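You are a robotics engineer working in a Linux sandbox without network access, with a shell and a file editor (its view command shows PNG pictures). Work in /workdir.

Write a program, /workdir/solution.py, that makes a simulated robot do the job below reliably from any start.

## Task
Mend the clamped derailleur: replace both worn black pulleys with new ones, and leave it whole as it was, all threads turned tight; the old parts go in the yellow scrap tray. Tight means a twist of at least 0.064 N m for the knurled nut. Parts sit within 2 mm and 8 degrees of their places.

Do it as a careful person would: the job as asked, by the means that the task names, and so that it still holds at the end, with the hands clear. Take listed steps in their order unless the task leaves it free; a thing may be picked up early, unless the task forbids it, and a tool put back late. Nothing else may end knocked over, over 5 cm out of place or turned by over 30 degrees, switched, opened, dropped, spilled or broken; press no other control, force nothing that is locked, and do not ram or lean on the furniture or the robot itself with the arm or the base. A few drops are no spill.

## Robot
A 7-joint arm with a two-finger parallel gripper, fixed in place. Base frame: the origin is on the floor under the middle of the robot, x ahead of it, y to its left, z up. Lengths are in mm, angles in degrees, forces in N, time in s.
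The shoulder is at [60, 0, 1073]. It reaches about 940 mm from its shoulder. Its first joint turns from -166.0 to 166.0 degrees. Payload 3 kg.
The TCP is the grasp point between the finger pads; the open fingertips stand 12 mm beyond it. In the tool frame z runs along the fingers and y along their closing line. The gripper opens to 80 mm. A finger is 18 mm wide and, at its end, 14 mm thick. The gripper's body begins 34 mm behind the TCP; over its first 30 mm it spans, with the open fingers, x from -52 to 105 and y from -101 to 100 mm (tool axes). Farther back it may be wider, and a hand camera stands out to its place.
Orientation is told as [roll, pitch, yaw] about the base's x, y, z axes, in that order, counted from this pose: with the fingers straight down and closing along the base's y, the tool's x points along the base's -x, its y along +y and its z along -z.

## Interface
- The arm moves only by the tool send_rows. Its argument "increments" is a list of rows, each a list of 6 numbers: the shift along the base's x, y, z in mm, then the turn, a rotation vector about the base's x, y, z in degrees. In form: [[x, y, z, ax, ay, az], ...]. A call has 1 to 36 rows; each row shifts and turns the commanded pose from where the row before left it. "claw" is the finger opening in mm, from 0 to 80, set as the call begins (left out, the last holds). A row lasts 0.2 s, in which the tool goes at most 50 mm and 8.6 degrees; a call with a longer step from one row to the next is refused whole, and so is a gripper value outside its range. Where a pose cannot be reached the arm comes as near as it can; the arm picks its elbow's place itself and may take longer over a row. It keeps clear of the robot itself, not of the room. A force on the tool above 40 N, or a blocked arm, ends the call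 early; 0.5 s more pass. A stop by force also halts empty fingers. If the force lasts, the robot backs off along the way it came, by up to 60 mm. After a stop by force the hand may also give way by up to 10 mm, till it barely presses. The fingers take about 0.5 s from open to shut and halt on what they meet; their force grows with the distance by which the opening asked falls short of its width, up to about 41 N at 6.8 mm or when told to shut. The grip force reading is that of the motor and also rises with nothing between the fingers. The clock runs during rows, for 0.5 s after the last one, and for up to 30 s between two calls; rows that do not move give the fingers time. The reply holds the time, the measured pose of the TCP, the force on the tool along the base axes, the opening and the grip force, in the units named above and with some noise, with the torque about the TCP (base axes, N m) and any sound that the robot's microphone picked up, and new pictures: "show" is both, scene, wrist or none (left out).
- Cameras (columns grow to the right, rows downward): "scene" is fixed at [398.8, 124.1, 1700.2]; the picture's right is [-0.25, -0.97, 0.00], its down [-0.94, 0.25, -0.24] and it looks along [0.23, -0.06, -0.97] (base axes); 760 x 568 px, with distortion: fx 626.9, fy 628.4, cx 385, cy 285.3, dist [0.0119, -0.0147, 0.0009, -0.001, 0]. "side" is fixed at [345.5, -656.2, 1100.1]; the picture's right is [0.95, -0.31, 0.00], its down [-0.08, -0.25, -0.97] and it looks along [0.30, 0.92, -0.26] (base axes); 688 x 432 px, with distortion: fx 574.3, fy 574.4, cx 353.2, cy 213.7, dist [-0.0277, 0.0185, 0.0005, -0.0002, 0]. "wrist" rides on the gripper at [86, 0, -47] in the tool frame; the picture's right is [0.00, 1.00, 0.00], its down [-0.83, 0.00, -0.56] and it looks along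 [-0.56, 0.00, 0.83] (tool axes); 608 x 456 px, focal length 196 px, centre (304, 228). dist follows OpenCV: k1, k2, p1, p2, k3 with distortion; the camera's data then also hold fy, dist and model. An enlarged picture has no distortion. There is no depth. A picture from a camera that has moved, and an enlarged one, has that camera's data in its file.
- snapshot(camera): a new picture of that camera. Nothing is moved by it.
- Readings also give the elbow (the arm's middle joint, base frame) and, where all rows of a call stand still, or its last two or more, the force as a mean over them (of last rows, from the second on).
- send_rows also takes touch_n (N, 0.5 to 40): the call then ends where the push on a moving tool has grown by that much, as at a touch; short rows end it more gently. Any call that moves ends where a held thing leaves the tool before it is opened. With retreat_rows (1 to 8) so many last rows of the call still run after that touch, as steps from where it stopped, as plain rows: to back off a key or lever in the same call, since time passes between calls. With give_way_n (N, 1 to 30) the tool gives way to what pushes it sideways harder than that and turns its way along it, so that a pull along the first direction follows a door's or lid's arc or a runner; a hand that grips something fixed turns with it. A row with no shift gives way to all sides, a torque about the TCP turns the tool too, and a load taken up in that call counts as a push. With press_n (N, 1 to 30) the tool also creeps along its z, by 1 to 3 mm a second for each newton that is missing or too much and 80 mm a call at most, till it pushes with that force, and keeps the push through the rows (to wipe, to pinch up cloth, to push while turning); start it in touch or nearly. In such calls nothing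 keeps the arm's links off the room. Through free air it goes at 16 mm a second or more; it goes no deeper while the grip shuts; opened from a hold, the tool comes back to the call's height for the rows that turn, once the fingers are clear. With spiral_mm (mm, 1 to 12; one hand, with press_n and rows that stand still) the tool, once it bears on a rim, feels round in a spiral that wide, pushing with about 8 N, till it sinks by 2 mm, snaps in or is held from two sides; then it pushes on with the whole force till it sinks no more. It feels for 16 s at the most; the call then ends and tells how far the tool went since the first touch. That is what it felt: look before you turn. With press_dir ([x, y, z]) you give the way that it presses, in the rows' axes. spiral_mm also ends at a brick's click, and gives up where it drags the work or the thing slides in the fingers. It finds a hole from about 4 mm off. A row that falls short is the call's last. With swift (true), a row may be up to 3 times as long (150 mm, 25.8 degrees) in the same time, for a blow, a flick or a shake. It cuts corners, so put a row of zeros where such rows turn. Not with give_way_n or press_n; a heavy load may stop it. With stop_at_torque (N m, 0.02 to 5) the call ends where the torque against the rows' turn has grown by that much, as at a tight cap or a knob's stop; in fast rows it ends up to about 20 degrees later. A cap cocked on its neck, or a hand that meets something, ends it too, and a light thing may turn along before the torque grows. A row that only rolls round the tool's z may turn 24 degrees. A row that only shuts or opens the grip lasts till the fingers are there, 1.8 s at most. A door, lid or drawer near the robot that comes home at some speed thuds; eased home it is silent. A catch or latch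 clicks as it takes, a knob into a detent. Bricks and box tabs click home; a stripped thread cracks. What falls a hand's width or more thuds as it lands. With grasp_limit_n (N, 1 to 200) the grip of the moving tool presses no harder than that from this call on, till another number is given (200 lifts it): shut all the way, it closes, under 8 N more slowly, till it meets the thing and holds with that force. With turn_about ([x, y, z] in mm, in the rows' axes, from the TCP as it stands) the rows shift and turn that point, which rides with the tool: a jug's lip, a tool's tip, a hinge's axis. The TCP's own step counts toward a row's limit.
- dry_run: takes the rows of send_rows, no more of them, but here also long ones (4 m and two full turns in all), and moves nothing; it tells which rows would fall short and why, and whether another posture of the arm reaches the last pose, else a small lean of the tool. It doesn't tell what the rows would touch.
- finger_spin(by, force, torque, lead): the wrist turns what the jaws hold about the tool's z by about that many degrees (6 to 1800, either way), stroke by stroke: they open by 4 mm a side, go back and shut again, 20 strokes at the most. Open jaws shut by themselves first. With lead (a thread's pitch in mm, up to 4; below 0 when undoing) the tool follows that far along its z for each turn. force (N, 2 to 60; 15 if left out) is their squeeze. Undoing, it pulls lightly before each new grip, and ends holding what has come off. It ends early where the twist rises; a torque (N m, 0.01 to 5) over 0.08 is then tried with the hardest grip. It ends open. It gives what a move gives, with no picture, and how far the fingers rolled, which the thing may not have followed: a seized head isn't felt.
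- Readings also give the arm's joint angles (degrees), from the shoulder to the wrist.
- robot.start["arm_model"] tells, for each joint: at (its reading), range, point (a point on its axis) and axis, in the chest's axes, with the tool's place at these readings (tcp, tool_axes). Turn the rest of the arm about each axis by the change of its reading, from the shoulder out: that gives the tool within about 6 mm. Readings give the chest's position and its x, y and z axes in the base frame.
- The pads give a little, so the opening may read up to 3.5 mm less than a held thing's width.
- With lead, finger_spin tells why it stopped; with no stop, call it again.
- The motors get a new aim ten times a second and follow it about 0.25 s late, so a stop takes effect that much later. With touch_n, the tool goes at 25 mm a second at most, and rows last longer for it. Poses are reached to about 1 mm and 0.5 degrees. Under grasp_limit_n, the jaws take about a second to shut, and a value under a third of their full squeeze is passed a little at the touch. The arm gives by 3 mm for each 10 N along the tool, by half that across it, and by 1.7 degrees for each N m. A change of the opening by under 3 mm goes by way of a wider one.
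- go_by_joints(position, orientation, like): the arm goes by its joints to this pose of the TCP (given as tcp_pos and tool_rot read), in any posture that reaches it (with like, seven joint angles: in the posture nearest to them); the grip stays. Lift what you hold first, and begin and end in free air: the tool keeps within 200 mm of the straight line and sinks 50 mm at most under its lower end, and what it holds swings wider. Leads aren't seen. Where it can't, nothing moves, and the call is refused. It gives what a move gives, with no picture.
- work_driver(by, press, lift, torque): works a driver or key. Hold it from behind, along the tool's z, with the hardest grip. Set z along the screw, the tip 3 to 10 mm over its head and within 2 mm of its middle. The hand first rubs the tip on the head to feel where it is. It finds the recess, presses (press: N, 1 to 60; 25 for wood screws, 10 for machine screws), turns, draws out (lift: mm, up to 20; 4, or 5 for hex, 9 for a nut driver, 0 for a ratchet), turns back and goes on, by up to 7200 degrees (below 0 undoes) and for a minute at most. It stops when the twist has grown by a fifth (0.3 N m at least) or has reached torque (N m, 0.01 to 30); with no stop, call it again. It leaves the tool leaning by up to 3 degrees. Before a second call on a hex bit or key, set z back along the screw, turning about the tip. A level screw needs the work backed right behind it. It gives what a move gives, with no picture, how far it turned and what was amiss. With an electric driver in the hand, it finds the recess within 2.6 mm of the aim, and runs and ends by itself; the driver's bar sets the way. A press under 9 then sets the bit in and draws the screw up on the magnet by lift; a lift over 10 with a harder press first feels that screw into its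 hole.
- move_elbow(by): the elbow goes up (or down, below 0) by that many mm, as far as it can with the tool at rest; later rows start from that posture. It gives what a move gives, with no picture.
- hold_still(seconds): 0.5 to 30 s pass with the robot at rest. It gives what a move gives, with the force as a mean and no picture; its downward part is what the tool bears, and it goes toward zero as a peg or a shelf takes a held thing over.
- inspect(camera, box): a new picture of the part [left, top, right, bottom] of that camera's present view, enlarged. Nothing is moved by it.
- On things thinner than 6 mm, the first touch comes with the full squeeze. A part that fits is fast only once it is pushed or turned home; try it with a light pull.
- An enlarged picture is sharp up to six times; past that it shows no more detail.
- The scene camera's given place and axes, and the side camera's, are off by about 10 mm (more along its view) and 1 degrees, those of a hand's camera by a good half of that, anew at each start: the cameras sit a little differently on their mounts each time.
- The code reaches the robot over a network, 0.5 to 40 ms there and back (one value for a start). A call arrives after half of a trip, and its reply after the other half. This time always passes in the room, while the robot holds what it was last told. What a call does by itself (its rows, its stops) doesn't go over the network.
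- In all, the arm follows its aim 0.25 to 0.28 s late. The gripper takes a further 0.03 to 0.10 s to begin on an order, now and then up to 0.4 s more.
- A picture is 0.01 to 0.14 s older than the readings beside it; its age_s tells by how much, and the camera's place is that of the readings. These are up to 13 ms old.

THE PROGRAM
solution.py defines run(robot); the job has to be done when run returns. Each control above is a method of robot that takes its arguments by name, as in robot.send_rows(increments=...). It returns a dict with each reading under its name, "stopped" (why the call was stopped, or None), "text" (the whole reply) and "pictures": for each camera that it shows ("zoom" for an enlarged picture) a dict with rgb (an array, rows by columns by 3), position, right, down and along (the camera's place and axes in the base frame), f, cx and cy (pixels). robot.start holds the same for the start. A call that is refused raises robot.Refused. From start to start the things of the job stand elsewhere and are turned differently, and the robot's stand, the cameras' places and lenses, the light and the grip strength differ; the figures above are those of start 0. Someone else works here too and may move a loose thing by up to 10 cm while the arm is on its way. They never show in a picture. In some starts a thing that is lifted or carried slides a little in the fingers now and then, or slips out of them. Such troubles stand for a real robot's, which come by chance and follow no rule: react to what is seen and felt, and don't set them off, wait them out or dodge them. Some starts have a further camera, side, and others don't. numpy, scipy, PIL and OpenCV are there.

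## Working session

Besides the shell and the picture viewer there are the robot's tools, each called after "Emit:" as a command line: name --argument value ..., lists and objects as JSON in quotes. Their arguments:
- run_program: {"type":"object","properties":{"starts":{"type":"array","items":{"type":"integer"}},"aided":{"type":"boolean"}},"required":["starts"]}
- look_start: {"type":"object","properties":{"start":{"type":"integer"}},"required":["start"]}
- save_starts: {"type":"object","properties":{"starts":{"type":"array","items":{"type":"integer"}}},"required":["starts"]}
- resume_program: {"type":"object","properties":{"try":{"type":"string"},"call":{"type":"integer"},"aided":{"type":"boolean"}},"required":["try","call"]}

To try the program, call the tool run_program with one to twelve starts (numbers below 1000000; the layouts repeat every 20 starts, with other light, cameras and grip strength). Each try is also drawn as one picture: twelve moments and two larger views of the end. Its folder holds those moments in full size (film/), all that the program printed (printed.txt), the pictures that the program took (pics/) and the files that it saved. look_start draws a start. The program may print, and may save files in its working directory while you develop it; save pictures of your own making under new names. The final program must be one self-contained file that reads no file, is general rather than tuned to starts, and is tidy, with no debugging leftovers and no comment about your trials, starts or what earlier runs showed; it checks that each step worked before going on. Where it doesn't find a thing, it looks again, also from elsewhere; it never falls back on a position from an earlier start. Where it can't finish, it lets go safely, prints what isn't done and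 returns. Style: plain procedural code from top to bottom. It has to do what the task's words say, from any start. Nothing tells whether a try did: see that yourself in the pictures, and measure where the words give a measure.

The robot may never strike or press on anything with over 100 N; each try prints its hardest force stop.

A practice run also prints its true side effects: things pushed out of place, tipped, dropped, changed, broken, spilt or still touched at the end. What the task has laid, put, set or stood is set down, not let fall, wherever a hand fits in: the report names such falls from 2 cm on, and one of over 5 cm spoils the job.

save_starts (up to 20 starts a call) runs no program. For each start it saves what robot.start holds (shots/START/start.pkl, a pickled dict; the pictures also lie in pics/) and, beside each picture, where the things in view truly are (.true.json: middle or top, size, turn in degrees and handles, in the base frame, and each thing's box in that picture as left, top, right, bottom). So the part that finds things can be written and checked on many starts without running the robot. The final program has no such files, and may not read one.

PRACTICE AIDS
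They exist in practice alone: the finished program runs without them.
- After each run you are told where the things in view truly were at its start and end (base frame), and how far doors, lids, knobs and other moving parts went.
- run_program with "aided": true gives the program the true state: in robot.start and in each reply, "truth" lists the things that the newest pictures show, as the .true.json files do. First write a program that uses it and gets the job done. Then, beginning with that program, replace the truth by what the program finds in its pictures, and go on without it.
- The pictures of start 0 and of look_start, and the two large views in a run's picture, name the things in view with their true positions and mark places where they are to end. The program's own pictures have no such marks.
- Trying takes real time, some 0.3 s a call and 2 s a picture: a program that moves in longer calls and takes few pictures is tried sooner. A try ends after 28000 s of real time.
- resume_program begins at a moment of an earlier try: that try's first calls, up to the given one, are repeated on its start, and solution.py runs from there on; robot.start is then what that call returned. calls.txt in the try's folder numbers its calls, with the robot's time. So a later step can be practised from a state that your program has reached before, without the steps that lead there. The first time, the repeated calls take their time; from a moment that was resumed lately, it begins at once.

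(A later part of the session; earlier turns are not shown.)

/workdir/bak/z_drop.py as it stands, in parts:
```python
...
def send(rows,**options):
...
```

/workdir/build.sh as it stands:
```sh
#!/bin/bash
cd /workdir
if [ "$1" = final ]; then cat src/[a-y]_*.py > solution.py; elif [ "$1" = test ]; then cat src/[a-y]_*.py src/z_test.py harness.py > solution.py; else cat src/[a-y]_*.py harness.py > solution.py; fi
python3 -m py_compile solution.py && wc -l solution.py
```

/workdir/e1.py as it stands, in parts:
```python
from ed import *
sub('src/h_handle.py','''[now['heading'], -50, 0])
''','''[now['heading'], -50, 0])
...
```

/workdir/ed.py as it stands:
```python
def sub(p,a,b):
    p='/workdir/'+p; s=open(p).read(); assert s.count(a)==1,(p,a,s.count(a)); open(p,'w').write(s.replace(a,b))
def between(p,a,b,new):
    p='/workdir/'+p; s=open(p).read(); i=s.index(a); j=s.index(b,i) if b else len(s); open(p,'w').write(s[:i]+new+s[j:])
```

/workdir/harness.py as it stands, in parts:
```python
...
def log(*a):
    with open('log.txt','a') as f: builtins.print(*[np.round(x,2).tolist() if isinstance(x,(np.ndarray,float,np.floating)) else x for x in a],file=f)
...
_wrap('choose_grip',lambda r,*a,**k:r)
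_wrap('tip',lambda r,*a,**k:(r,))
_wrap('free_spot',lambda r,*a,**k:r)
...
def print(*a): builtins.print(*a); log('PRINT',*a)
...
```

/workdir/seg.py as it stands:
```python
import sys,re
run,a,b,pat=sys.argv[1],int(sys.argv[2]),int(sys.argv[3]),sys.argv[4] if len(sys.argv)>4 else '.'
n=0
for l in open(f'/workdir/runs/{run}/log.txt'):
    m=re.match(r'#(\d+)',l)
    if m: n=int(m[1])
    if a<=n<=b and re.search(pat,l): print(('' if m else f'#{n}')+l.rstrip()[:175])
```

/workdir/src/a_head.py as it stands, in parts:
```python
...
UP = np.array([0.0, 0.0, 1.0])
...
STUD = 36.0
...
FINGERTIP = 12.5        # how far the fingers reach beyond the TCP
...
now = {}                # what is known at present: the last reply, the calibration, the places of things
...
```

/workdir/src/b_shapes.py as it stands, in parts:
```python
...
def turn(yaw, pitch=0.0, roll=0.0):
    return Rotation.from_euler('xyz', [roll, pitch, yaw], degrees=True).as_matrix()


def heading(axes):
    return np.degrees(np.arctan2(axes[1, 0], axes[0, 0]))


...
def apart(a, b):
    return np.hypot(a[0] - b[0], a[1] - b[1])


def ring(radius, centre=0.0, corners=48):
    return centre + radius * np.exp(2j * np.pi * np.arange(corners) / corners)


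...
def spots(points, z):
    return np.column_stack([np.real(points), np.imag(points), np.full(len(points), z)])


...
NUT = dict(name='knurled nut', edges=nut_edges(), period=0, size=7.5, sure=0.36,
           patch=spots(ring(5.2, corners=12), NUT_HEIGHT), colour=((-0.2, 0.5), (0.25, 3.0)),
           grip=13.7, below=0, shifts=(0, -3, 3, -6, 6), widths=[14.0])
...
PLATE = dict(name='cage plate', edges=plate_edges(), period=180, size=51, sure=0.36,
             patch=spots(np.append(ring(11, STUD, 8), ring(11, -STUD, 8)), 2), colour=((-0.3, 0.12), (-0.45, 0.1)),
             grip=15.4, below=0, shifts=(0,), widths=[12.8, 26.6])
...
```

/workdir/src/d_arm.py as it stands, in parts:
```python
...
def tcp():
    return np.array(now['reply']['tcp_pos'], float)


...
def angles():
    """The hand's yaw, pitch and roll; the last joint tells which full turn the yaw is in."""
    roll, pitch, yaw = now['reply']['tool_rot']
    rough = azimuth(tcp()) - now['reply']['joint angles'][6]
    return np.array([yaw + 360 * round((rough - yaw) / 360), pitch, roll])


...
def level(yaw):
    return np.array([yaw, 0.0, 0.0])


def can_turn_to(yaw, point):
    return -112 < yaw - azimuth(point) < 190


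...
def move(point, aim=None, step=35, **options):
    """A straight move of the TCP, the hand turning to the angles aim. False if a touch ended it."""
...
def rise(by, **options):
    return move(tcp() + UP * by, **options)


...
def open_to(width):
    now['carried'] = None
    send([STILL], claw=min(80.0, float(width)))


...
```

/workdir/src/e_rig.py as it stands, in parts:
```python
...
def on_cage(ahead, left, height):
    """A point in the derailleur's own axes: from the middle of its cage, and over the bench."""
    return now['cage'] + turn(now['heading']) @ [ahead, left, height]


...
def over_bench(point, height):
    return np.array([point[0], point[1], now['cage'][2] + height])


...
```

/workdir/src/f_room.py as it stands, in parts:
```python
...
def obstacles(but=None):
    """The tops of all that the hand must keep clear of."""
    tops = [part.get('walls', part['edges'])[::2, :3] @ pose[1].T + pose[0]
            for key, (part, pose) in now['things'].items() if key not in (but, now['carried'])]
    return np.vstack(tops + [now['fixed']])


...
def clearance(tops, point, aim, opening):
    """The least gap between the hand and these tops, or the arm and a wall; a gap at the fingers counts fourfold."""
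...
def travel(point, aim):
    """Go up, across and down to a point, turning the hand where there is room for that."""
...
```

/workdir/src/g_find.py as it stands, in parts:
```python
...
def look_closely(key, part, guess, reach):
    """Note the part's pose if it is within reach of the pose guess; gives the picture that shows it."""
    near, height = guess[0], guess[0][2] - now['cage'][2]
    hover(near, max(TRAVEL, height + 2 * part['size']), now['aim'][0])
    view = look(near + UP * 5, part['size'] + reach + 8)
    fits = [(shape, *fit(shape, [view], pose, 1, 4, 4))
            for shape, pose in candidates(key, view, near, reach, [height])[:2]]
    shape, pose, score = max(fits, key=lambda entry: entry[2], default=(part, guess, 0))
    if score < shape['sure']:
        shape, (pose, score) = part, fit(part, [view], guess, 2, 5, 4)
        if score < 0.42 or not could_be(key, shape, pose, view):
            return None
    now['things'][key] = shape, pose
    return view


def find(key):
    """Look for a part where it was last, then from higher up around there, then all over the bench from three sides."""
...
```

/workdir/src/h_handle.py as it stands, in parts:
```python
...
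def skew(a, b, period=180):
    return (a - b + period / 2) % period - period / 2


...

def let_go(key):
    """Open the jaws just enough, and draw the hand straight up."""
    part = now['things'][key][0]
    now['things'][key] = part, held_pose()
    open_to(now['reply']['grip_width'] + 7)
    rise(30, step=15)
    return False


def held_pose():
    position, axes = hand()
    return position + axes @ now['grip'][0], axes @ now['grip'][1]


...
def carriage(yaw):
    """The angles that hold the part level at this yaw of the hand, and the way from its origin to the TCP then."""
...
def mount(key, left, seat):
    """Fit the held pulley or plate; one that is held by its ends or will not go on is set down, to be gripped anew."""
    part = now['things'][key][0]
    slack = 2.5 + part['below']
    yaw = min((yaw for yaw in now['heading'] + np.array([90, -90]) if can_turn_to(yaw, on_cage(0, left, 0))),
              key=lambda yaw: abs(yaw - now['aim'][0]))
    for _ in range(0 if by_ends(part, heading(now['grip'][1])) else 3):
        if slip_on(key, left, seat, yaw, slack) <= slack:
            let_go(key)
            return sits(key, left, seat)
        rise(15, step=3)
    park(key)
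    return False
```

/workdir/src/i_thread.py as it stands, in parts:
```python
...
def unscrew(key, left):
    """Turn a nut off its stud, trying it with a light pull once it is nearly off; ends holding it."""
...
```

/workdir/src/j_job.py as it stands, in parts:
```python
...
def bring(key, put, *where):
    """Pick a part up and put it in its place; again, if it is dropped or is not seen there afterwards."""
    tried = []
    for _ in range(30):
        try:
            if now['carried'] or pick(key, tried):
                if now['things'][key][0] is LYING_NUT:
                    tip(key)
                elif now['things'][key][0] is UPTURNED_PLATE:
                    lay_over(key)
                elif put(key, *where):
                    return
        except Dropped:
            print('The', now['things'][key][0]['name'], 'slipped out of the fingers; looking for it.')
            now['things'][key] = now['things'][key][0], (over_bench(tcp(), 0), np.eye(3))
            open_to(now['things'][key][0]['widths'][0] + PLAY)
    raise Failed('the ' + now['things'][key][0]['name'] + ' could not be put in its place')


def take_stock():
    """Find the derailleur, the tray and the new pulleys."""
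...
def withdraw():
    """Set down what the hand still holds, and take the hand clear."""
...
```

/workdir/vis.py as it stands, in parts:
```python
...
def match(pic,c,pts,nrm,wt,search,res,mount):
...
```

View /workdir/runs/047_start80/film.png

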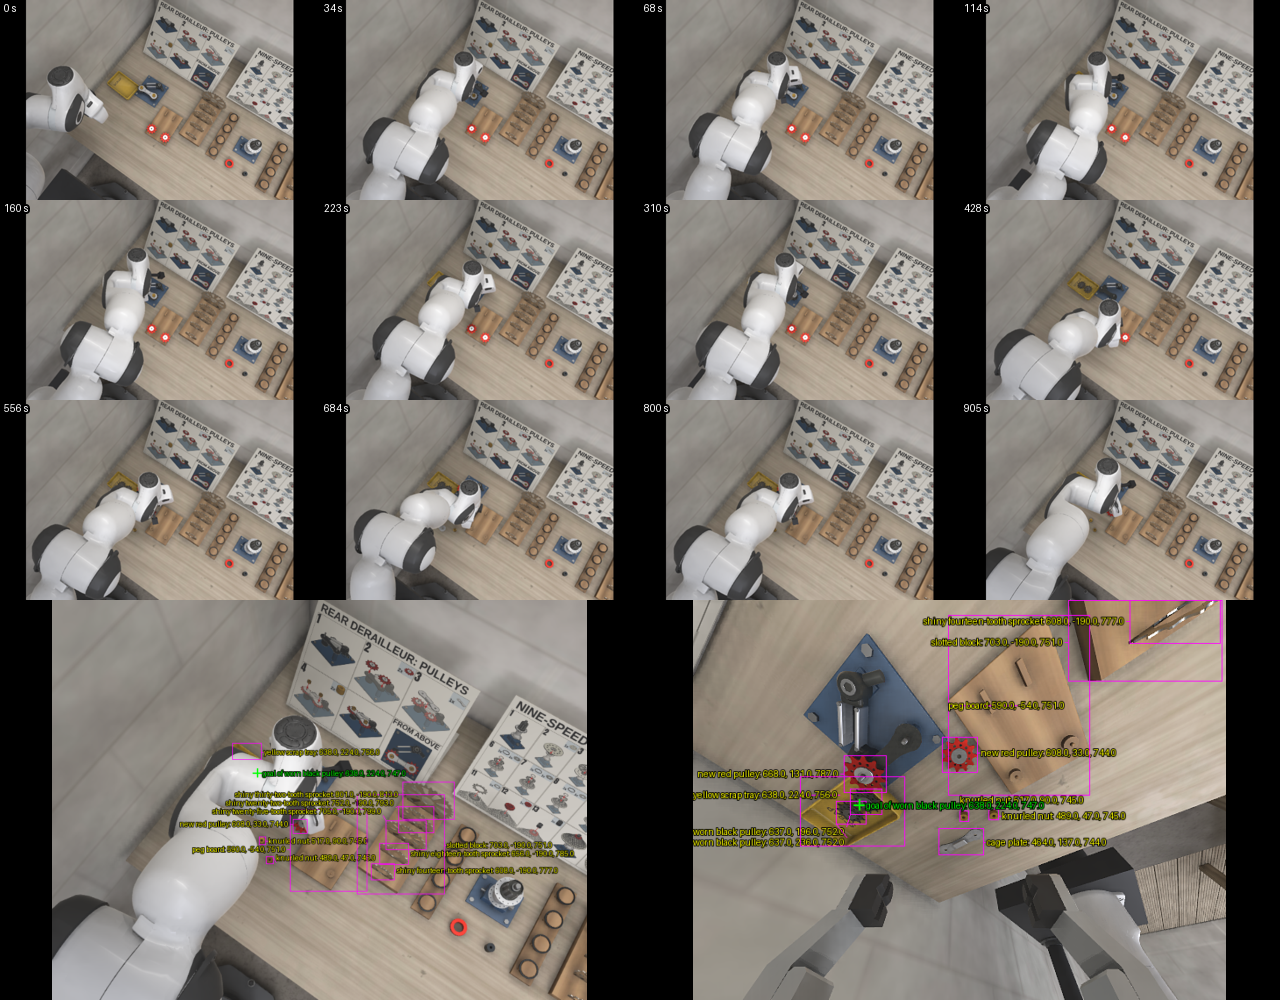

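```bash
cd /workdir && python3 ev.py 047 12 | cut -c1-150 | awk '/start80/{f=1;n=0} /start81/{f=0} {if(!f||n++<26)print}'; python3 seg.py 047_start80 325 460 'choose_grip|fit new' | head -24; python3 seg.py 047_start76 190 400 'choose_grip|free_spot|bring/pick [0-9]|let_go/open'|cut -c1-130
```

```text
047_start76 cpu 65.04
047_start77 cpu 62.83
   #317 bring/mount/slip_on (667.5,279.8,792.3) y89.7 F[-1, -1, 3] w47.6 the tool went since the first touch: [-0.8, -0.5, -10.0] stopped in ro
   #394 bring/mount/slip_on (668.5,245.8,806.0) y90.1 F[-1, 1, 5] w12.7 the tool went since the first touch: [-0.2, 0.3, -2.0] stopped in row 
047_start78 cpu 60.4
047_start79 cpu 61.72
   #336 bring/mount/slip_on (324.8,620.7,791.9) y-45.3 F[-1, 0, 2] w47.7 the tool went since the first touch: [-0.2, 0.1, -9.9] stopped in row 
   #487 screw_on/start_thread/slip_on (324.9,620.2,811.2) y-179.6 F[-2, 0, 5] w13.7 the tool went since the first touch: [-0.9, -0.2, -2.2] stopped in
047_start80 cpu 96.34
   #240 scrap/set_down/move (636.5,196.3,761.2) y-50.0 F[-1, 0, 0] w47.7 stopped in row 9: the force on the tool passed its limit at 40 N (the 
   #331 slip_on/travel/move (668.2,60.0,831.0) y90.1 F[0, -1, 1] w0.0 stopped in row 11: the held thing left the tool
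   #331 PRINT The new red pulley slipped out of the fingers; looking for it.
   #351 bring/pick/move (607.6,32.2,758.2) y78.7 F[0, 0, 0] w61.4 stopped in row 8: touch
   #365 bring/pick/move (607.8,32.1,761.9) y46.0 F[-1, 0, 3] w53.6 stopped in row 8: touch
   #379 bring/pick/move (608.9,33.6,758.2) y78.7 F[-1, 0, 2] w53.3 stopped in row 8: touch
   #394 bring/pick/move (607.8,35.7,762.3) y144.2 F[0, 0, 1] w53.5 stopped in row 7: touch
   #412 bring/pick/move (608.5,33.7,762.3) y46.1 F[-1, 0, 0] w61.6 stopped in row 8: touch
   #426 bring/pick/move (609.0,32.4,766.0) y112.0 F[0, 0, 1] w53.7 stopped in row 7: touch
   #441 bring/pick/move (608.8,32.0,758.1) y78.9 F[0, 0, 0] w61.4 stopped in row 8: touch
   #454 bring/pick/move (607.7,32.1,768.7) y128.1 F[1, 0, 0] w61.1 stopped in row 6: touch
   #467 bring/pick/move (608.5,33.0,762.2) y177.3 F[0, 0, 0] w61.6 stopped in row 8: touch
   #483 bring/pick/move (608.9,33.5,762.1) y176.9 F[1, 0, 0] w53.4 stopped in row 8: touch
   #500 bring/pick/move (607.5,32.9,758.3) y78.6 F[0, 0, 1] w53.3 stopped in row 8: touch
   #514 bring/pick/move (608.0,32.5,762.4) y46.1 F[-1, 0, 2] w53.4 stopped in row 8: touch
   #530 bring/pick/move (607.7,32.9,762.2) y-35.8 F[-1, 1, 3] w53.6 stopped in row 8: touch
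   #547 bring/pick/move (608.1,33.3,766.5) y-68.6 F[0, 0, 1] w53.3 stopped in row 6: touch
   #562 bring/pick/move (608.4,34.1,761.9) y46.1 F[0, 1, 2] w61.4 stopped in row 7: touch
   #576 bring/pick/move (608.7,33.7,758.5) y78.7 F[0, 1, 1] w61.3 stopped in row 8: touch
   #590 bring/pick/move (608.3,33.5,770.6) y111.6 F[0, 0, 1] w61.6 stopped in row 6: touch
   #604 bring/pick/move (606.9,32.3,762.2) y176.8 F[1, 0, 1] w61.4 stopped in row 8: touch
   #618 bring/pick/move (608.2,33.5,761.9) y144.6 F[-2, 0, 3] w61.4 stopped in row 8: touch
   #632 bring/pick/move (609.7,32.2,762.2) y177.1 F[-2, 1, 2] w53.6 stopped in row 8: touch
   #645 bring/pick/move (609.1,33.0,758.3) y78.6 F[0, 0, 0] w53.2 stopped in row 8: touch
   #662 bring/pick/move (608.1,33.7,762.2) y46.4 F[-1, 0, 3] w53.5 stopped in row 8: touch
047_start81 cpu 74.65
   #309 bring/mount/slip_on (617.7,229.7,792.6) y90.5 F[-1, 0, 5] w47.5 the tool went since the first touch: [-0.6, -0.3, 0.1] stopped in row 
   #337 slip_on/travel/move (618.4,160.6,831.4) y-90.3 F[1, 1, 0] w0.2 stopped in row 7: the held thing left the tool
   #337 PRINT The new red pulley slipped out of the fingers; looking for it.
   #359 bring/pick/move (578.8,90.9,775.1) y-93.5 F[0, -1, 1] w61.5 stopped in row 7: touch
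   #391 bring/mount/slip_on (617.9,159.5,795.4) y90.0 F[-1, -1, 4] w47.5 the tool went since the first touch: [-0.6, -0.2, -10.1] stopped in ro
   #542 slip_on/travel/move (587.4,174.7,832.9) y108.7 F[1, -2, -1] w0.1 stopped in row 15: the held thing left the tool
   #542 PRINT The knurled nut slipped out of the fingers; looking for it.
047_start82 cpu 60.96
   #294 bring/mount/slip_on (617.4,180.4,791.2) y-89.6 F[0, 0, 5] w47.1 the tool went since the first touch: [-0.3, -0.8, 0.0] stopped in row 
   #328 bring/mount/slip_on (617.8,109.8,794.0) y-89.5 F[-1, 1, 3] w47.7 the tool went since the first touch: [-0.3, 0.0, -9.9] stopped in row 
   #364 bring/mount/slip_on (618.4,144.9,806.1) y89.8 F[-1, 0, 3] w12.7 the tool went since the first touch: [-0.3, -0.4, -9.0] stopped in row
047_start83 cpu 75.99
047_start84 cpu 61.76
   #305 bring/mount/slip_on (529.1,-344.0,793.0) y45.2 F[-1, 1, 4] w47.4 the tool went since the first touch: [-0.8, 0.5, 0.1] stopped in row 2
   #342 bring/mount/slip_on (479.0,-394.4,792.1) y-134.4 F[0, 1, 5] w47.7 the tool went since the first touch: [-0.5, 0.5, 0.0] stopped in row 2
   #412 screw_on/start_thread/slip_on (529.6,-346.1,814.6) y90.0 F[0, 0, 6] w13.5 the tool went since the first touch: [0.5, -0.9, -2.3] stopped in ro
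047_start85 cpu 63.16
   #343 bring/mount/slip_on (667.6,158.2,791.5) y-89.8 F[-1, 0, 5] w47.3 the tool went since the first touch: [-0.9, -0.2, -0.1] stopped in row
047_start86 cpu 62.12
   #319 bring/mount/slip_on (667.7,230.8,793.1) y90.3 F[0, -2, 3] w47.9 the tool went since the first touch: [-0.4, -1.5, -17.9] stopped in ro
   #358 bring/mount/slip_on (667.6,159.8,791.8) y-90.0 F[-1, 0, 4] w47.2 the tool went since the first touch: [-0.8, -0.3, -0.1] stopped in row
047_start87 cpu 70.54
   #293 bring/mount/slip_on (618.3,231.6,792.0) y-89.9 F[-1, 0, 2] w47.6 the tool went since the first touch: [-0.3, -0.1, -9.9] stopped in row
   #327 bring/mount/slip_on (617.8,159.0,791.4) y-89.8 F[-1, 0, 5] w47.7 the tool went since the first touch: [-0.7, -0.5, 0.0] stopped in row 
#335    fit new red pulley 1 [666.09, 60.55, 740.85] yaw 5.63 slant 2.97 score 0.07
#339    fit new red pulley 1 [608.37, 32.99, 741.09] yaw 5.23 slant 1.23 score 0.71
#342    fit new red pulley 1 [608.1, 32.43, 741.09] yaw 5.18 slant 0.61 score 0.72
#342    choose_grip [78.81, 0.0, -0.0] [0.0, 0.0, 12.8] 61.7
#347    fit new red pulley 2 [608.04, 33.19, 739.78] yaw 5.16 slant 1.13 score 0.67
#347    fit new red pulley 1 [607.95, 32.86, 739.98] yaw 5.16 slant 0.81 score 0.65
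#357    fit new red pulley 1 [607.89, 32.67, 741.03] yaw 5.2 slant 0.76 score 0.72
#357    choose_grip [46.11, 0.0, -0.0] [0.0, 0.0, 12.8] 53.7
#362    fit new red pulley 2 [607.94, 33.14, 740.41] yaw 5.16 slant 0.95 score 0.67
#362    fit new red pulley 1 [607.76, 33.04, 740.6] yaw 5.15 slant 0.8 score 0.64
#371    fit new red pulley 1 [607.45, 32.87, 740.99] yaw 5.16 slant 0.84 score 0.7
#371    choose_grip [78.79, 0.0, -0.0] [0.0, 0.0, 12.8] 53.7
#376    fit new red pulley 2 [608.05, 33.4, 739.72] yaw 5.19 slant 1.24 score 0.66
#376    fit new red pulley 1 [608.02, 33.06, 739.99] yaw 5.11 slant 0.94 score 0.65
#385    fit new red pulley 1 [607.86, 32.58, 741.12] yaw 5.21 slant 0.65 score 0.72
#385    choose_grip [144.3, 0.0, -0.0] [0.0, 0.0, 12.8] 53.7
#390    fit new red pulley 2 [608.01, 33.28, 740.04] yaw 5.19 slant 0.82 score 0.68
#390    fit new red pulley 1 [608.26, 33.14, 740.32] yaw 5.14 slant 0.69 score 0.66
#401    fit new red pulley 1 [608.92, 32.75, 741.38] yaw 5.26 slant 0.52 score 0.71
#401    choose_grip [46.17, 0.0, -0.0] [0.0, 0.0, 12.8] 61.7
#406    fit new red pulley 2 [608.07, 33.4, 739.77] yaw 5.12 slant 0.85 score 0.65
#406    fit new red pulley 1 [607.89, 33.24, 740.08] yaw 5.13 slant 0.96 score 0.64
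#418    fit new red pulley 1 [607.65, 32.76, 741.01] yaw 5.23 slant 0.83 score 0.7
#418    choose_grip [111.59, 0.0, -0.0] [0.0, 0.0, 12.8] 53.7
#191    choose_grip [-45.15, 0.0, -0.0] [0.0, 0.0, 15.4] 26.8
#201 bring/pick 308.0 370.0 645.3 806.2 r 0.3 -0.1 -45.5 F 0.08 -0.05 -0.15 Mz -0.01 w 12.7 g 41.1 j2 49/3 | 0.0 0.0 0.0
#202    free_spot [221.41, 506.39, 740.21] [134.87, 0.0, 0.0]
#211 set_down/let_go/open_to 325.9 220.4 506.3 755.8 r 0.1 0.1 134.8 F -0.02 0.19 0.1 Mz -0.02 w 19.7 g 0.0 j2 37/-97 | 0.0 0.0 0.
#219    choose_grip [134.87, 0.0, -0.0] [0.0, 0.0, 12.8] 61.7
#231 bring/pick 345.8 345.0 670.8 792.2 r -0.1 0.0 134.9 F -0.4 -0.1 0.08 Mz 0.03 w 47.7 g 41.5 j2 58/-73 | 0.0 0.0 0.0
#245 set_down/let_go/open_to 367.6 276.5 707.8 761.5 r 0.0 0.0 0.7 F 0.21 -0.19 1.72 Mz 0.02 w 54.7 g 0.2 j2 59/-19 | 0.0 0.0 0.0
#255    choose_grip [-45.13, 0.0, -0.0] [0.0, 0.0, 12.8] 61.7
#270 bring/pick 393.1 395.0 619.8 791.6 r 0.1 -0.3 -45.4 F -0.14 0.19 -0.08 Mz -0.02 w 47.7 g 41.0 j2 49/1 | 0.0 0.0 0.0
#285 set_down/let_go/open_to 413.5 265.7 721.3 768.5 r 0.0 -0.1 23.5 F -0.09 -0.25 0.3 Mz 0.02 w 54.9 g 0.1 j2 61/-29 | 0.0 0.0 0.
#293    choose_grip [106.44, 0.0, -0.0] [0.0, 0.0, 12.8] 61.7
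#305 bring/pick 435.6 422.0 556.9 767.4 r 0.4 0.1 106.5 F -0.04 0.04 -0.16 Mz 0.02 w 47.5 g 41.5 j2 49/-79 | 0.0 0.0 0.0
#315 mount/let_go/open_to 448.7 344.4 671.4 791.7 r 0.2 0.0 134.9 F -0.16 -0.26 -0.08 Mz 0.01 w 54.3 g 0.0 j2 58/-76 | 0.0 0.0 0.0
#326    choose_grip [-7.97, 0.0, -0.0] [0.0, 0.0, 12.8] 61.7
#335 bring/pick 471.9 472.6 500.3 767.3 r 0.2 -0.2 -8.3 F 0.13 0.08 0.08 Mz 0.01 w 47.7 g 41.3 j2 43/-14 | 0.0 0.0 0.0
#348 mount/let_go/open_to 487.4 396.4 619.5 791.6 r -0.3 0.0 -45.0 F -0.24 0.29 0.25 Mz 0.05 w 54.3 g 0.0 j2 49/2 | 0.0 0.0 0.0
#359    choose_grip [134.69, 0.0, -0.0] [0.0, 0.0, 15.4] 26.8
#368 bring/pick 510.6 221.5 506.3 756.3 r -0.1 -0.3 134.8 F 0.16 0.01 -0.02 Mz 0.01 w 12.5 g 40.6 j2 36/-91 | 0.0 0.0 0.0
#380 mount/let_go/open_to 524.8 369.3 646.2 807.0 r -0.1 0.0 135.2 F -0.06 0.0 0.11 Mz 0.03 w 19.6 g 0.0 j2 54/-73 | 0.0 0.0 0.0
#391    choose_grip [46.2, 0.0, -0.0] [0.0, 0.0, 13.7] 28.0
#400 bring/pick 546.6 267.2 542.0 753.1 r 0.0 -0.5 46.5 F -0.21 -0.1 0.0 Mz -0.01 w 13.9 g 40.9 j2 38/-42 | 0.0 0.0 0.0
```

```bash
cd /workdir && cat bak/z_drop.py && python3 - <<'E'
from ed import *
sub('src/g_find.py','''            return None
    now['things'][key] = shape, pose
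    return view
''','''            return None
    if shape is PLATE and pose[1][:, 0] @ now['things'][key][1][1][:, 0] < 0:   # its ends look alike
        pose = pose[0], pose[1] @ turn(180)
    now['things'][key] = shape, pose
    return view
''')
sub('src/h_handle.py','''    yaw = min((yaw for yaw in now['heading'] + np.array([90, -90]) if can_turn_to(yaw, on_cage(0, left, 0))),
              key=lambda yaw: abs(yaw - now['aim'][0]))
''','''    wish = now['aim'][0]
    if part is PLATE:   # each end goes back on its own stud
        wish = now['heading'] + skew(90, heading(now['grip'][1]), 360)
    yaw = min((yaw for yaw in now['heading'] + np.array([90, -90]) if can_turn_to(yaw, on_cage(0, left, 0))),
              key=lambda yaw: abs(yaw - wish))
''')
sub('src/h_handle.py','''def let_go(key):
''','''def drag(key):
    """Slide a part that is hemmed in towards more room, with the shut fingers pressed lightly on its top."""
    part, (origin, axes) = now['things'][key]
    tops = obstacles(but=key)
    nearest = cKDTree(tops[tops[:, 2] > origin[2] + 3, :2])
    path = [origin + UP * FINGERTIP]
    for _ in range(10):
        around = path[-1] + spots(ring(4, corners=16), 0)
        path.append(around[np.argmax(nearest.query(around[:, :2])[0])])
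    choices = []
    for point in path[:3 if part['name'] == NUT['name'] else 6]:
        for yaw in [yaw for yaw in range(-240, 300, 15) if can_turn_to(yaw, point)]:
            room = min(clearance(tops, point + UP * 5, level(yaw), 0), 16)
            choices.append((room - apart(point, origin) - 0.01 * abs(yaw - now['aim'][0]), point, yaw))
    _, point, yaw = max(choices, key=lambda choice: choice[0])
    open_to(0)
    travel(point + UP * 45, level(yaw))
    if not move(point + UP * 2, step=2, touch_n=2) and tcp()[2] < point[2] + 20:
        send([np.append(shift, [0, 0, 0]) for shift in np.diff(path, axis=0)], press_n=4)
        now['things'][key] = part, (origin + path[-1] - path[0], axes)
    rise(30)


def let_go(key):
''')
sub('src/j_job.py','''                elif put(key, *where):
                    return
''','''                elif put(key, *where):
                    return
            elif len(tried) % 3 == 2 and now['things'][key][1][0][2] < now['cage'][2] + 15:
                drag(key)
''')
sub('src/j_job.py',"(over_bench(tcp(), 0), np.eye(3))","(over_bench(tcp(), 0), held_pose()[1])")
E
cat > src/z_test.py <<'E'


def run(robot):
    now.clear()
    now.update(robot=robot, reply=robot.start, mount=np.zeros(6), things={}, carried=None)
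    now['aim'] = angles()
    rng = np.random.default_rng(int(abs(robot.start['tcp_pos'][0] * 10 + robot.start['ft_force'][0] * 1000)))
    take_stock()
    unscrew('left nut', STUD)
    bring('left nut', park)
    score = []
    for key in ['right new', 'left nut', 'right new', 'left nut', 'left new', 'left nut', 'left new', 'left nut']:
        if key in score:
            continue
        def toss(key):
            big = 'new' in key
            kind = rng.integers(3)
            if kind == 0:
                place = on_cage(rng.uniform(-45, -20) - 18 * big, rng.uniform(-85, 85), 12)
            elif kind == 1:
                place = on_cage(rng.uniform(-50, 10), rng.choice([-1, 1]) * rng.uniform(60, 85), 12) 
            else:
                tray = now['things']['tray'][1]
                place = tray[0] + tray[1] @ [rng.choice([-1, 1]) * (54 - 16 * big), rng.choice([-1, 1]) * (29 - 16 * big), 8]
            aim, offset = carriage(now['heading'] + 90)
            travel(place + offset + UP * 60, aim)
            move(place + offset, step=4, touch_n=3)
            log('PRINT toss', key, kind, (tcp() - now['cage']) @ turn(now['heading']))
            let_go(key)
            return True
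        try:
            bring(key, toss)
            n = robot.n
            bring(key, park)
            log('PRINT got', key, robot.n - n)
        except Failed as e:
            print('FAILED', key, e)
            score.append(key)
            withdraw()
    withdraw()
E
sed -i "s/^_wrap('tip',/_wrap('drag',lambda r,key:(key,now['things'][key][1][0]))\n_wrap('tip',/" harness.py; ./build.sh test
```

```text
import traceback as _tb
_send0=send; _bring0=bring; _fuse=[None]; _rng=[None]
def bring(key,put,*where):
    if _rng[0] is None: _rng[0]=np.random.default_rng(int(now['robot'].start['pictures']['wrist']['rgb'].sum())+SEED)
    far=300 if put is not park else 230
    _fuse[0]=_rng[0].uniform(20,far) if _rng[0].random()<CHANCE[now['things'][key][0]['name']] else None
    try: return _bring0(key,put,*where)
    finally: _fuse[0]=None
def send(rows,**options):
    rows=np.asarray(rows,float)
    if _fuse[0] is not None and now['carried'] and 'travel' in [x.name for x in _tb.extract_stack()]:
        run=np.cumsum(np.linalg.norm(rows[:,:3],axis=1)); r=_rng[0]
        if run[-1]>_fuse[0]:
            k=int(np.searchsorted(run,_fuse[0])); _fuse[0]=None
            part=rows[k]*r.random(); rows=np.vstack([rows[:k],part,rows[k]-part,rows[k+1:]]); k+=1
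            _send0(rows[:k],**options)
            a=r.uniform(0,2*np.pi); t=np.array([0,0,0,np.cos(a),np.sin(a),0])*r.choice([0,3,6])*(tcp()[2]>now['cage'][2]+85)
            key=now['carried']; now['carried']=None
            log('PRINT FORCED',key,'at',((tcp()-now['cage'])@turn(now['heading'])).round(),'tilt',np.linalg.norm(t)*3)
            if t.any(): _send0([t]*3)
            _send0([STILL]*2,claw=now['reply']['grip_width']+10)
            if t.any(): _send0([-t]*3)
            now['carried']=key
            return _send0(np.vstack([rows[k:][:34],STILL,STILL]),claw=0)
        _fuse[0]-=run[-1]
    return _send0(rows,**options)
SEED=0
CHANCE={'knurled nut':0.4,'cage plate':1,'worn black pulley':0.7,'new red pulley':0.7}
1364 solution.py
```

Emit:
run_program --starts '[0,1,2,4,5,9]'

```text
start 0: the program ran to its end; ended at 930 s after 771 calls; force stops 4, the hardest at 40 N; side effects: pulley worn is still touched; picture: runs/048_start0/film.png
truly, at the start (base frame, mm): cage plate middle [668.0, 95.0, 795.0], turned -90.0 degrees; new red pulley middle [536.0, -18.0, 762.0], turned -89.0 degrees; new red pulley middle [537.0, -94.0, 762.0], turned -89.0 degrees; knurled nut middle [668.0, 131.0, 798.0], turned -90.0 degrees; knurled nut middle [668.0, 59.0, 798.0], turned -90.0 degrees; worn black pulley middle [668.0, 131.0, 787.0], turned -90.0 degrees; worn black pulley middle [668.0, 59.0, 787.0], turned -90.0 degrees; yellow scrap tray top [639.0, 225.0, 747.0], turned -5.0 degrees; yellow scrap tray middle [639.0, 226.0, 756.0], turned -5.0 degrees
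truly, at the end (base frame, mm): cage plate middle [668.0, 95.0, 795.0], turned -90.0 degrees; new red pulley middle [648.0, 22.0, 751.0], turned -18.0 degrees; new red pulley middle [645.0, 225.0, 748.0], turned -100.0 degrees; knurled nut middle [677.0, 278.0, 749.0], turned 52.0 degrees; knurled nut middle [668.0, 59.0, 798.0], turned -90.0 degrees; worn black pulley middle [668.0, 131.0, 787.0], turned -90.0 degrees; worn black pulley middle [668.0, 59.0, 787.0], turned -85.0 degrees; yellow scrap tray top [662.0, 254.0, 744.0], turned -4.0 degrees; peg board middle [587.0, -55.0, 751.0], turned -89.0 degrees; shiny eighteen-tooth sprocket middle [656.0, -190.0, 785.0], turned -90.0 degrees; shiny fourteen-tooth sprocket middle [608.0, -190.0, 777.0], turned -90.0 degrees; shiny twenty-five-tooth sprocket middle [705.0, -190.0, 799.0], turned -90.0 degrees; slotted block middle [703.0, -190.0, 751.0], turned -90.0 degrees; yellow scrap tray middle [662.0, 254.0, 753.0], turned -4.0 degrees; shiny twenty-two-tooth sprocket middle [753.0, -190.0, 793.0], turned -90.0 degrees; shiny thirty-two-tooth sprocket middle [801.0, -190.0, 813.0], turned -90.0 degrees
FAILED right new the new red pulley could not be put in its place
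FAILED left nut the way of the hand was blocked
FAILED left new the way of the hand was blocked

start 1: the program ran to its end; ended at 729 s after 550 calls; force stops 2, the hardest at 40 N; side effects: none; picture: runs/048_start1/film.png
truly, at the start (base frame, mm): cage plate middle [618.0, 195.0, 795.0], turned -90.0 degrees; new red pulley middle [544.0, 93.0, 762.0], turned -91.0 degrees; new red pulley middle [543.0, 17.0, 762.0], turned -91.0 degrees; knurled nut middle [618.0, 231.0, 798.0], turned -90.0 degrees; knurled nut middle [618.0, 159.0, 798.0], turned -90.0 degrees; worn black pulley middle [618.0, 231.0, 787.0], turned -90.0 degrees; worn black pulley middle [618.0, 159.0, 787.0], turned -90.0 degrees; yellow scrap tray top [658.0, 350.0, 744.0], turned -90.0 degrees
truly, at the end (base frame, mm): cage plate middle [618.0, 195.0, 795.0], turned -90.0 degrees; new red pulley middle [467.0, 194.0, 744.0], turned -99.0 degrees; new red pulley middle [683.0, 351.0, 748.0], turned 49.0 degrees; knurled nut middle [592.0, 183.0, 751.0], turned -106.0 degrees; knurled nut middle [618.0, 159.0, 798.0], turned -90.0 degrees; worn black pulley middle [618.0, 231.0, 787.0], turned -99.0 degrees; worn black pulley middle [617.0, 159.0, 787.0], turned -90.0 degrees; yellow scrap tray top [657.0, 360.0, 744.0], turned -90.0 degrees; peg board middle [594.0, 54.0, 751.0], turned -91.0 degrees; yellow scrap tray middle [657.0, 360.0, 753.0], turned -90.0 degrees; shiny fourteen-tooth sprocket middle [558.0, -90.0, 777.0], turned -90.0 degrees; shiny eighteen-tooth sprocket middle [606.0, -90.0, 785.0], turned -90.0 degrees; shiny twenty-five-tooth sprocket middle [655.0, -90.0, 799.0], turned -90.0 degrees; slotted block middle [653.0, -90.0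, 751.0], turned -90.0 degrees; shiny twenty-two-tooth sprocket middle [702.0, -90.0, 793.0], turned -90.0 degrees; shiny thirty-two-tooth sprocket middle [751.0, -90.0, 813.0], turned -90.0 degrees
FAILED right new the way of the hand was blocked
The knurled nut slipped out of the fingers; looking for it.
FAILED left nut the way of the hand was blocked

start 2: the program ran to its end; ended at 1050 s after 916 calls; force stops 1, the hardest at 40 N; side effects: none; picture: runs/048_start2/film.png
truly, at the start (base frame, mm): cage plate middle [618.0, 145.0, 795.0], turned -90.0 degrees; new red pulley middle [557.0, 38.0, 762.0], turned -89.0 degrees; new red pulley middle [557.0, -37.0, 762.0], turned -89.0 degrees; knurled nut middle [618.0, 181.0, 798.0], turned -90.0 degrees; knurled nut middle [618.0, 109.0, 798.0], turned -90.0 degrees; worn black pulley middle [618.0, 181.0, 787.0], turned -90.0 degrees; worn black pulley middle [618.0, 109.0, 787.0], turned -90.0 degrees; yellow scrap tray top [523.0, 165.0, 747.0], turned 126.0 degrees; yellow scrap tray middle [522.0, 165.0, 756.0], turned 126.0 degrees; peg board middle [607.0, 1.0, 751.0], turned -89.0 degrees; shiny fourteen-tooth sprocket middle [558.0, -140.0, 777.0], turned -90.0 degrees; shiny eighteen-tooth sprocket middle [606.0, -140.0, 785.0], turned -90.0 degrees; shiny twenty-five-tooth sprocket middle [655.0, -140.0, 799.0], turned -90.0 degrees
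truly, at the end (base frame, mm): cage plate middle [618.0, 145.0, 795.0], turned -90.0 degrees; new red pulley middle [557.0, 91.0, 744.0], turned -33.0 degrees; new red pulley middle [439.0, 36.0, 744.0], turned -122.0 degrees; knurled nut middle [455.0, 149.0, 750.0], turned -178.0 degrees; knurled nut middle [618.0, 109.0, 798.0], turned -90.0 degrees; worn black pulley middle [618.0, 181.0, 787.0], turned -95.0 degrees; worn black pulley middle [618.0, 109.0, 787.0], turned -89.0 degrees; yellow scrap tray top [520.0, 164.0, 747.0], turned 132.0 degrees; yellow scrap tray middle [520.0, 164.0, 756.0], turned 132.0 degrees; peg board middle [607.0, 1.0, 751.0], turned -89.0 degrees; shiny eighteen-tooth sprocket middle [606.0, -140.0, 785.0], turned -90.0 degrees; shiny fourteen-tooth sprocket middle [558.0, -140.0, 777.0], turned -90.0 degrees; shiny twenty-five-tooth sprocket middle [655.0, -140.0, 799.0], turned -90.0 degrees; shiny twenty-two-tooth sprocket middle [702.0, -140.0, 793.0], turned -90.0 degrees; slotted block middle [653.0, -140.0, 751.0], turned -90.0 degrees; shiny thirty-two-tooth sprocket middle [751.0, -140.0, 813.0], turned -90.0 degrees
FAILED left nut the way of the hand was blocked
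FAILED left new the new red pulley could not be put in its place

start 4: the program ran to its end; ended at 973 s after 778 calls; force stops 1, the hardest at 40 N; side effects: none; picture: runs/048_start4/film.png
truly, at the start (base frame, mm): cage plate middle [504.0, -370.0, 795.0], turned -135.0 degrees; new red pulley middle [386.0, -401.0, 762.0], turned -138.0 degrees; new red pulley middle [329.0, -452.0, 762.0], turned -138.0 degrees; knurled nut middle [530.0, -344.0, 798.0], turned -135.0 degrees; knurled nut middle [479.0, -395.0, 798.0], turned -135.0 degrees; worn black pulley middle [530.0, -344.0, 787.0], turned -135.0 degrees; worn black pulley middle [479.0, -395.0, 787.0], turned -135.0 degrees; yellow scrap tray top [642.0, -289.0, 744.0], turned -135.0 degrees
truly, at the end (base frame, mm): cage plate middle [504.0, -370.0, 795.0], turned -135.0 degrees; new red pulley middle [338.0, -318.0, 744.0], turned 20.0 degrees; new red pulley middle [402.0, -263.0, 744.0], turned -176.0 degrees; knurled nut middle [625.0, -280.0, 749.0], turned -80.0 degrees; knurled nut middle [479.0, -395.0, 798.0], turned -135.0 degrees; worn black pulley middle [529.0, -345.0, 787.0], turned -136.0 degrees; worn black pulley middle [479.0, -396.0, 787.0], turned -135.0 degrees; yellow scrap tray top [683.0, -297.0, 744.0], turned -136.0 degrees; peg board middle [391.0, -463.0, 751.0], turned -138.0 degrees; shiny fourteen-tooth sprocket middle [260.0, -529.0, 777.0], turned -135.0 degrees; shiny eighteen-tooth sprocket middle [294.0, -563.0, 785.0], turned -135.0 degrees; shiny twenty-five-tooth sprocket middle [328.0, -597.0, 799.0], turned -135.0 degrees; slotted block middle [327.0, -596.0, 751.0], turned -135.0 degrees; shiny twenty-two-tooth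 sprocket middle [362.0, -631.0, 793.0], turned -135.0 degrees; shiny thirty-two-tooth sprocket middle [397.0, -666.0, 813.0], turned -135.0 degrees; sprocket spacer middle [173.0, -615.0, 767.0], turned -135.0 degrees
FAILED left nut the way of the hand was blocked

start 5: the program ran to its end; ended at 518 s after 404 calls; force stops 2, the hardest at 40 N; side effects: none; picture: runs/048_start5/film.png
truly, at the start (base frame, mm): cage plate middle [668.0, 195.0, 795.0], turned -90.0 degrees; new red pulley middle [623.0, 83.0, 762.0], turned -92.0 degrees; new red pulley middle [621.0, 7.0, 762.0], turned -92.0 degrees; knurled nut middle [668.0, 231.0, 798.0], turned -90.0 degrees; knurled nut middle [668.0, 159.0, 798.0], turned -90.0 degrees; worn black pulley middle [668.0, 231.0, 787.0], turned -90.0 degrees; worn black pulley middle [668.0, 159.0, 787.0], turned -90.0 degrees; yellow scrap tray top [677.0, 323.0, 747.0], turned 171.0 degrees
truly, at the end (base frame, mm): cage plate middle [668.0, 195.0, 795.0], turned -90.0 degrees; new red pulley middle [516.0, 193.0, 744.0], turned 123.0 degrees; new red pulley middle [698.0, 364.0, 750.0], turned -111.0 degrees; knurled nut middle [722.0, 386.0, 752.0], turned -78.0 degrees; knurled nut middle [668.0, 159.0, 798.0], turned -90.0 degrees; worn black pulley middle [668.0, 231.0, 787.0], turned -90.0 degrees; worn black pulley middle [668.0, 159.0, 787.0], turned -90.0 degrees; yellow scrap tray top [691.0, 330.0, 747.0], turned 174.0 degrees; peg board middle [672.0, 43.0, 751.0], turned -92.0 degrees; yellow scrap tray middle [691.0, 331.0, 756.0], turned 174.0 degrees; shiny fourteen-tooth sprocket middle [608.0, -90.0, 777.0], turned -90.0 degrees; shiny eighteen-tooth sprocket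 middle [656.0, -90.0, 785.0], turned -90.0 degrees; shiny twenty-five-tooth sprocket middle [705.0, -90.0, 799.0], turned -90.0 degrees; slotted block middle [703.0, -90.0, 751.0], turned -90.0 degrees; shiny twenty-two-tooth sprocket middle [752.0, -90.0, 793.0], turned -90.0 degrees; shiny thirty-two-tooth sprocket middle [801.0, -90.0, 813.0], turned -90.0 degrees
FAILED left nut the way of the hand was blocked
FAILED right new the way of the hand was blocked

start 9: the program ran to its end; ended at 1577 s after 1268 calls; force stops 1, the hardest at 54 N; side effects: scrap tray was pushed out of place; picture: runs/048_start9/film.png
truly, at the start (base frame, mm): cage plate middle [370.0, 646.0, 795.0], turned -45.0 degrees; new red pulley middle [345.0, 467.0, 762.0], turned -48.0 degrees; new red pulley middle [395.0, 410.0, 762.0], turned -48.0 degrees; knurled nut middle [344.0, 671.0, 798.0], turned -45.0 degrees; knurled nut middle [395.0, 620.0, 798.0], turned -45.0 degrees; worn black pulley middle [344.0, 671.0, 787.0], turned -45.0 degrees; worn black pulley middle [395.0, 620.0, 787.0], turned -45.0 degrees; yellow scrap tray top [272.0, 699.0, 747.0], turned 152.0 degrees; shiny fourteen-tooth sprocket middle [529.0, 402.0, 777.0], turned -45.0 degrees; shiny eighteen-tooth sprocket middle [563.0, 436.0, 785.0], turned -45.0 degrees; peg board middle [407.0, 472.0, 751.0], turned -48.0 degrees; sprocket spacer middle [614.0, 315.0, 767.0], turned -45.0 degrees; shiny twenty-five-tooth sprocket middle [597.0, 470.0, 799.0], turned -45.0 degrees; sprocket spacer middle [660.0, 360.0, 767.0], turned -45.0 degrees; slotted block middle [596.0, 469.0, 751.0], turned -45.0 degrees; shiny twenty-two-tooth sprocket middle [631.0, 504.0, 793.0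], turned -45.0 degrees
truly, at the end (base frame, mm): cage plate middle [370.0, 645.0, 795.0], turned -45.0 degrees; new red pulley middle [249.0, 471.0, 744.0], turned -151.0 degrees; new red pulley middle [306.0, 723.0, 762.0], turned -118.0 degrees; knurled nut middle [265.0, 691.0, 749.0], turned -163.0 degrees; knurled nut middle [395.0, 620.0, 798.0], turned -45.0 degrees; worn black pulley middle [345.0, 671.0, 787.0], turned -45.0 degrees; worn black pulley middle [395.0, 620.0, 787.0], turned -14.0 degrees; yellow scrap tray top [263.0, 752.0, 744.0], turned 152.0 degrees; yellow scrap tray middle [263.0, 752.0, 753.0], turned 152.0 degrees; peg board middle [407.0, 472.0, 751.0], turned -48.0 degrees; leaflet middle [613.0, 837.0, 873.0], turned -43.0 degrees; shiny twenty-five-tooth sprocket middle [597.0, 470.0, 799.0], turned -45.0 degrees; shiny twenty-two-tooth sprocket middle [631.0, 504.0, 793.0], turned -45.0 degrees; shiny eighteen-tooth sprocket middle [563.0, 436.0, 785.0], turned -45.0 degrees; shiny thirty-two-tooth sprocket middle [666.0, 538.0, 813.0], turned -45.0 degrees; shiny fourteen-tooth sprocket middle [529.0, 402.0, 777.0], turned -45.0 degrees
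FAILED left nut the knurled nut could not be put in its place
FAILED left new the way of the hand was blocked
```

```bash
cd /workdir && cat > dg.py <<'E'
import sys,re,glob
for d in sorted(glob.glob(f'/workdir/runs/{sys.argv[1]}*')):
    print('==',d[-10:]); n=0; picks=0; lastfit=''; after=False
    for l in open(d+'/log.txt'):
        m=re.match(r'#(\d+) (\S+) ([\d.]+) (\S+) (\S+) (\S+) r (\S+) (\S+) (\S+) F (\S+) (\S+) (\S+) Mz (\S+) w (\S+) g (\S+) j2 (\S+)(.*)',l)
        if m:
            n=m[1]
            if 'blocked' in l or 'limit' in l: print(f'   #{n}',m[2],m[4],m[5],m[6],'y',m[9],m[16],re.sub(r'.*stopped in row','',m[17])[:62])
        elif 'choose_grip' in l: picks+=1
        elif l.startswith('    fit') and float(l.split('score')[1].split()[0])>.35 and 'tray' not in l:
            lastfit=[round(float(x)) for x in re.search(r'\[(.*?)\]',l)[1].split(',')]
            if after: after=False; print('',before,'->',lastfit,'want',want)
        elif l.startswith('    drag'): print(f'  #{n} drag after {picks}',end=''); picks=0; before=lastfit; after=True; want=[round(float(x)) for x in re.search(r'\[(.*?)\]',l)[1].split(',')]
        elif l.startswith('PRINT'):
            if after: print(); after=False
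            print(f'#{n}',re.sub(r'\.\d+','',l[6:]).strip()[:60],f'({picks})'); picks=0
E
python3 dg.py 048 | awk '/^#|^==/{c=0} {if(c++<6)print}' | cut -c1-140
```

```text
== 048_start0
#132 toss right new 2 [-46, 93, 37] (1)
  #177 drag after 2 [622, 188, 744] -> [635, 204, 745] want [636, 207, 744]
  #226 drag after 3 [635, 205, 744] -> [636, 205, 745] want [637, 205, 744]
  #275 drag after 3 [637, 204, 744] -> [636, 206, 745] want [636, 205, 744]
  #325 drag after 3 [637, 206, 744] -> [636, 206, 745] want [636, 206, 744]
  #377 drag after 3 [637, 205, 744] -> [638, 210, 745] want [637, 213, 744]
#647 FAILED right new the new red pulley could not be put in its  (1)
#676 toss left nut 2 [5, 180, 21] (1)
   #699 pick/travel/move 674.9 269.7 831.8 y 46.2 54/-139  7: the force on the tool passed its limit at 40 N (the readin
#699 FAILED left nut the way of the hand was blocked (2)
#721 toss left new 1 [-12, -76, 55] (1)
   #765 let_go/rise/move 647.3 20.9 781.4 y 104.9 40/-95  3: the force on the tool passed its limit at 40 N (the readin
   #766 travel/rise/move 646.2 21.2 781.9 y 104.4 40/-94  3: the force on the tool passed its limit at 40 N (the readin
   #767 hover/travel/move 645.4 20.6 782.3 y 104.3 40/-94  2: the force on the tool passed its limit at 40 N (the readin
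#767 FAILED left new the way of the hand was blocked (2)
== 048_start1
#129 toss right new 2 [76, 142, 38] (1)
  #174 drag after 2 [695, 338, 745] -> [681, 348, 745] want [676, 350, 744]
  #225 drag after 3 [682, 348, 745] -> [682, 350, 745] want [682, 350, 745]
   #248 pick/travel/move 685.4 346.6 826.9 y -72.5 47/-51  1: the force on the tool passed its limit at 40 N (the readin
#248 FAILED right new the way of the hand was blocked (2)
#269 toss left nut 0 [-24, -19, 70] (1)
#331 The knurled nut slipped out of the fingers; looking for it. (3)
#390 got left nut 120 (2)
#410 toss left nut 0 [-26, -12, 70] (1)
   #425 pick/travel/move 590.8 183.0 799.9 y 168.2 37/-112  1: the force on the tool passed its limit at 40 N (the readin
#425 FAILED left nut the way of the hand was blocked (1)
#444 toss left new 0 [-49, 54, 59] (1)
#499 got left new 54 (2)
#518 toss left new 0 [-45, 82, 24] (1)
#547 got left new 28 (1)
== 048_start2
#137 toss right new 2 [-57, 32, 59] (1)
  #182 drag after 2 [561, 178, 749] -> [535, 175, 749] want [533, 173, 749]
#214 got right new 76 (1)
#253 toss left nut 2 [-156, 12, 38] (2)
  #294 drag after 2 [454, 153, 745] -> [460, 155, 735] want [454, 153, 745]
   #314 pick/travel/move 507.8 130.7 761.3 y -21.7 26/-9  3: the force on the tool passed its limit at 40 N (the readin
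#314 FAILED left nut the way of the hand was blocked (1)
#337 toss right new 1 [-3, 76, 56] (1)
#374 got right new 36 (1)
#400 toss left new 0 [-44, -47, 75] (1)
  #442 drag after 2 [576, 90, 744] -> [565, 88, 743] want [562, 92, 744]
  #490 drag after 3 [565, 89, 742] -> [559, 91, 742] want [558, 91, 741]
  #547 drag after 3 [560, 92, 741] -> [559, 92, 741] want [560, 92, 740]
  #594 drag after 3 [559, 92, 740] -> [559, 92, 741] want [559, 91, 740]
  #641 drag after 3 [558, 92, 741] -> [557, 89, 741] want [560, 91, 741]
#912 FAILED left new the new red pulley could not be put in its p (1)
== 048_start4
#129 toss right new 1 [-42, 67, 59] (1)
#182 got right new 52 (1)
#203 toss left nut 2 [-16, 125, 38] (1)
  #242 drag after 2 [651, -326, 757] -> [582, -264, 733] want [660, -324, 744]
  #310 drag after 3 [583, -270, 745] -> [616, -273, 747] want [623, -270, 744]
  #355 drag after 3 [619, -273, 745] -> [636, -274, 734] want [632, -278, 744]
  #442 drag after 3 [633, -278, 744] -> [633, -279, 744] want [632, -278, 744]
  #502 drag after 3 [635, -279, 744] -> [635, -277, 738] want [632, -280, 743]
#522 FAILED left nut the way of the hand was blocked (1)
#549 toss right new 0 [-47, 20, 65] (1)
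#586 got right new 36 (1)
#611 toss left new 0 [-39, 6, 70] (1)
#651 got left new 39 (1)
#674 toss left new 2 [76, 142, 38] (1)
  #713 drag after 2 [676, -308, 744] -> [664, -305, 745] want [654, -303, 744]
#775 got left new 100 (3)
== 048_start5
#136 toss right new 0 [-42, 1, 70] (1)
#178 got right new 41 (1)
#204 toss left nut 2 [46, 180, 38] (1)
   #212 pick/travel/move 707.3 356.6 832.6 y 23.3 55/-106  11: the force on the tool passed its limit at 40 N (the readi
#212 FAILED left nut the way of the hand was blocked (1)
#236 toss right new 2 [29, 164, 39] (1)
   #269 pick/travel/move 691.8 350.8 832.4 y 17.5 55/-90  6: the force on the tool passed its limit at 40 N (the readin
#269 FAILED right new the way of the hand was blocked (2)
#295 toss left new 0 [-49, 74, 40] (1)
#337 got left new 41 (1)
#357 toss left new 0 [-59, 36, 59] (1)
#401 got left new 43 (1)
== 048_start9
#131 toss right new 1 [-3, 65, 58] (1)
#171 got right new 39 (1)
#190 toss left nut 0 [-30, 39, 65] (1)
#260 got left nut 69 (2)
#282 toss right new 1 [-11, -73, 62] (1)
#322 got right new 39 (1)
#344 toss left nut 2 [-75, 62, 44] (1)
  #468 drag after 2 [281, 647, 749] -> [280, 652, 734] want [258, 676, 749]
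  #514 drag after 3 [277, 649, 744] -> [262, 675, 746] want [260, 680, 742]
  #565 drag after 3 [261, 678, 743] -> [260, 676, 746] want [261, 678, 743]
  #624 drag after 3 [262, 677, 743] -> [261, 677, 746] want [262, 677, 744]
  #676 drag after 3 [262, 679, 744] -> [263, 680, 744] want [262, 679, 744]
#962 FAILED left nut the knurled nut could not be put in its plac (1)
#990 toss left new 1 [-8, -84, 23] (1)
  #1029 drag after 2 [427, 579, 745] -> [435, 583, 744] want [450, 602, 744]
  #1086 drag after 3 [436, 583, 744] -> [451, 591, 741] want [465, 600, 743]
  #1137 drag after 3 [451, 592, 741] -> [478, 598, 741] want [487, 599, 740]
#1204 got left new 213 (3)
#1224 toss left new 2 [8, 104, 38] (1)
   #1264 pick/travel/move 343.5 707.1 850.1 y 107.7 71/-139  2: the force on the tool passed its limit at 54 N (the readin
#1264 FAILED left new the way of the hand was blocked (1)
```

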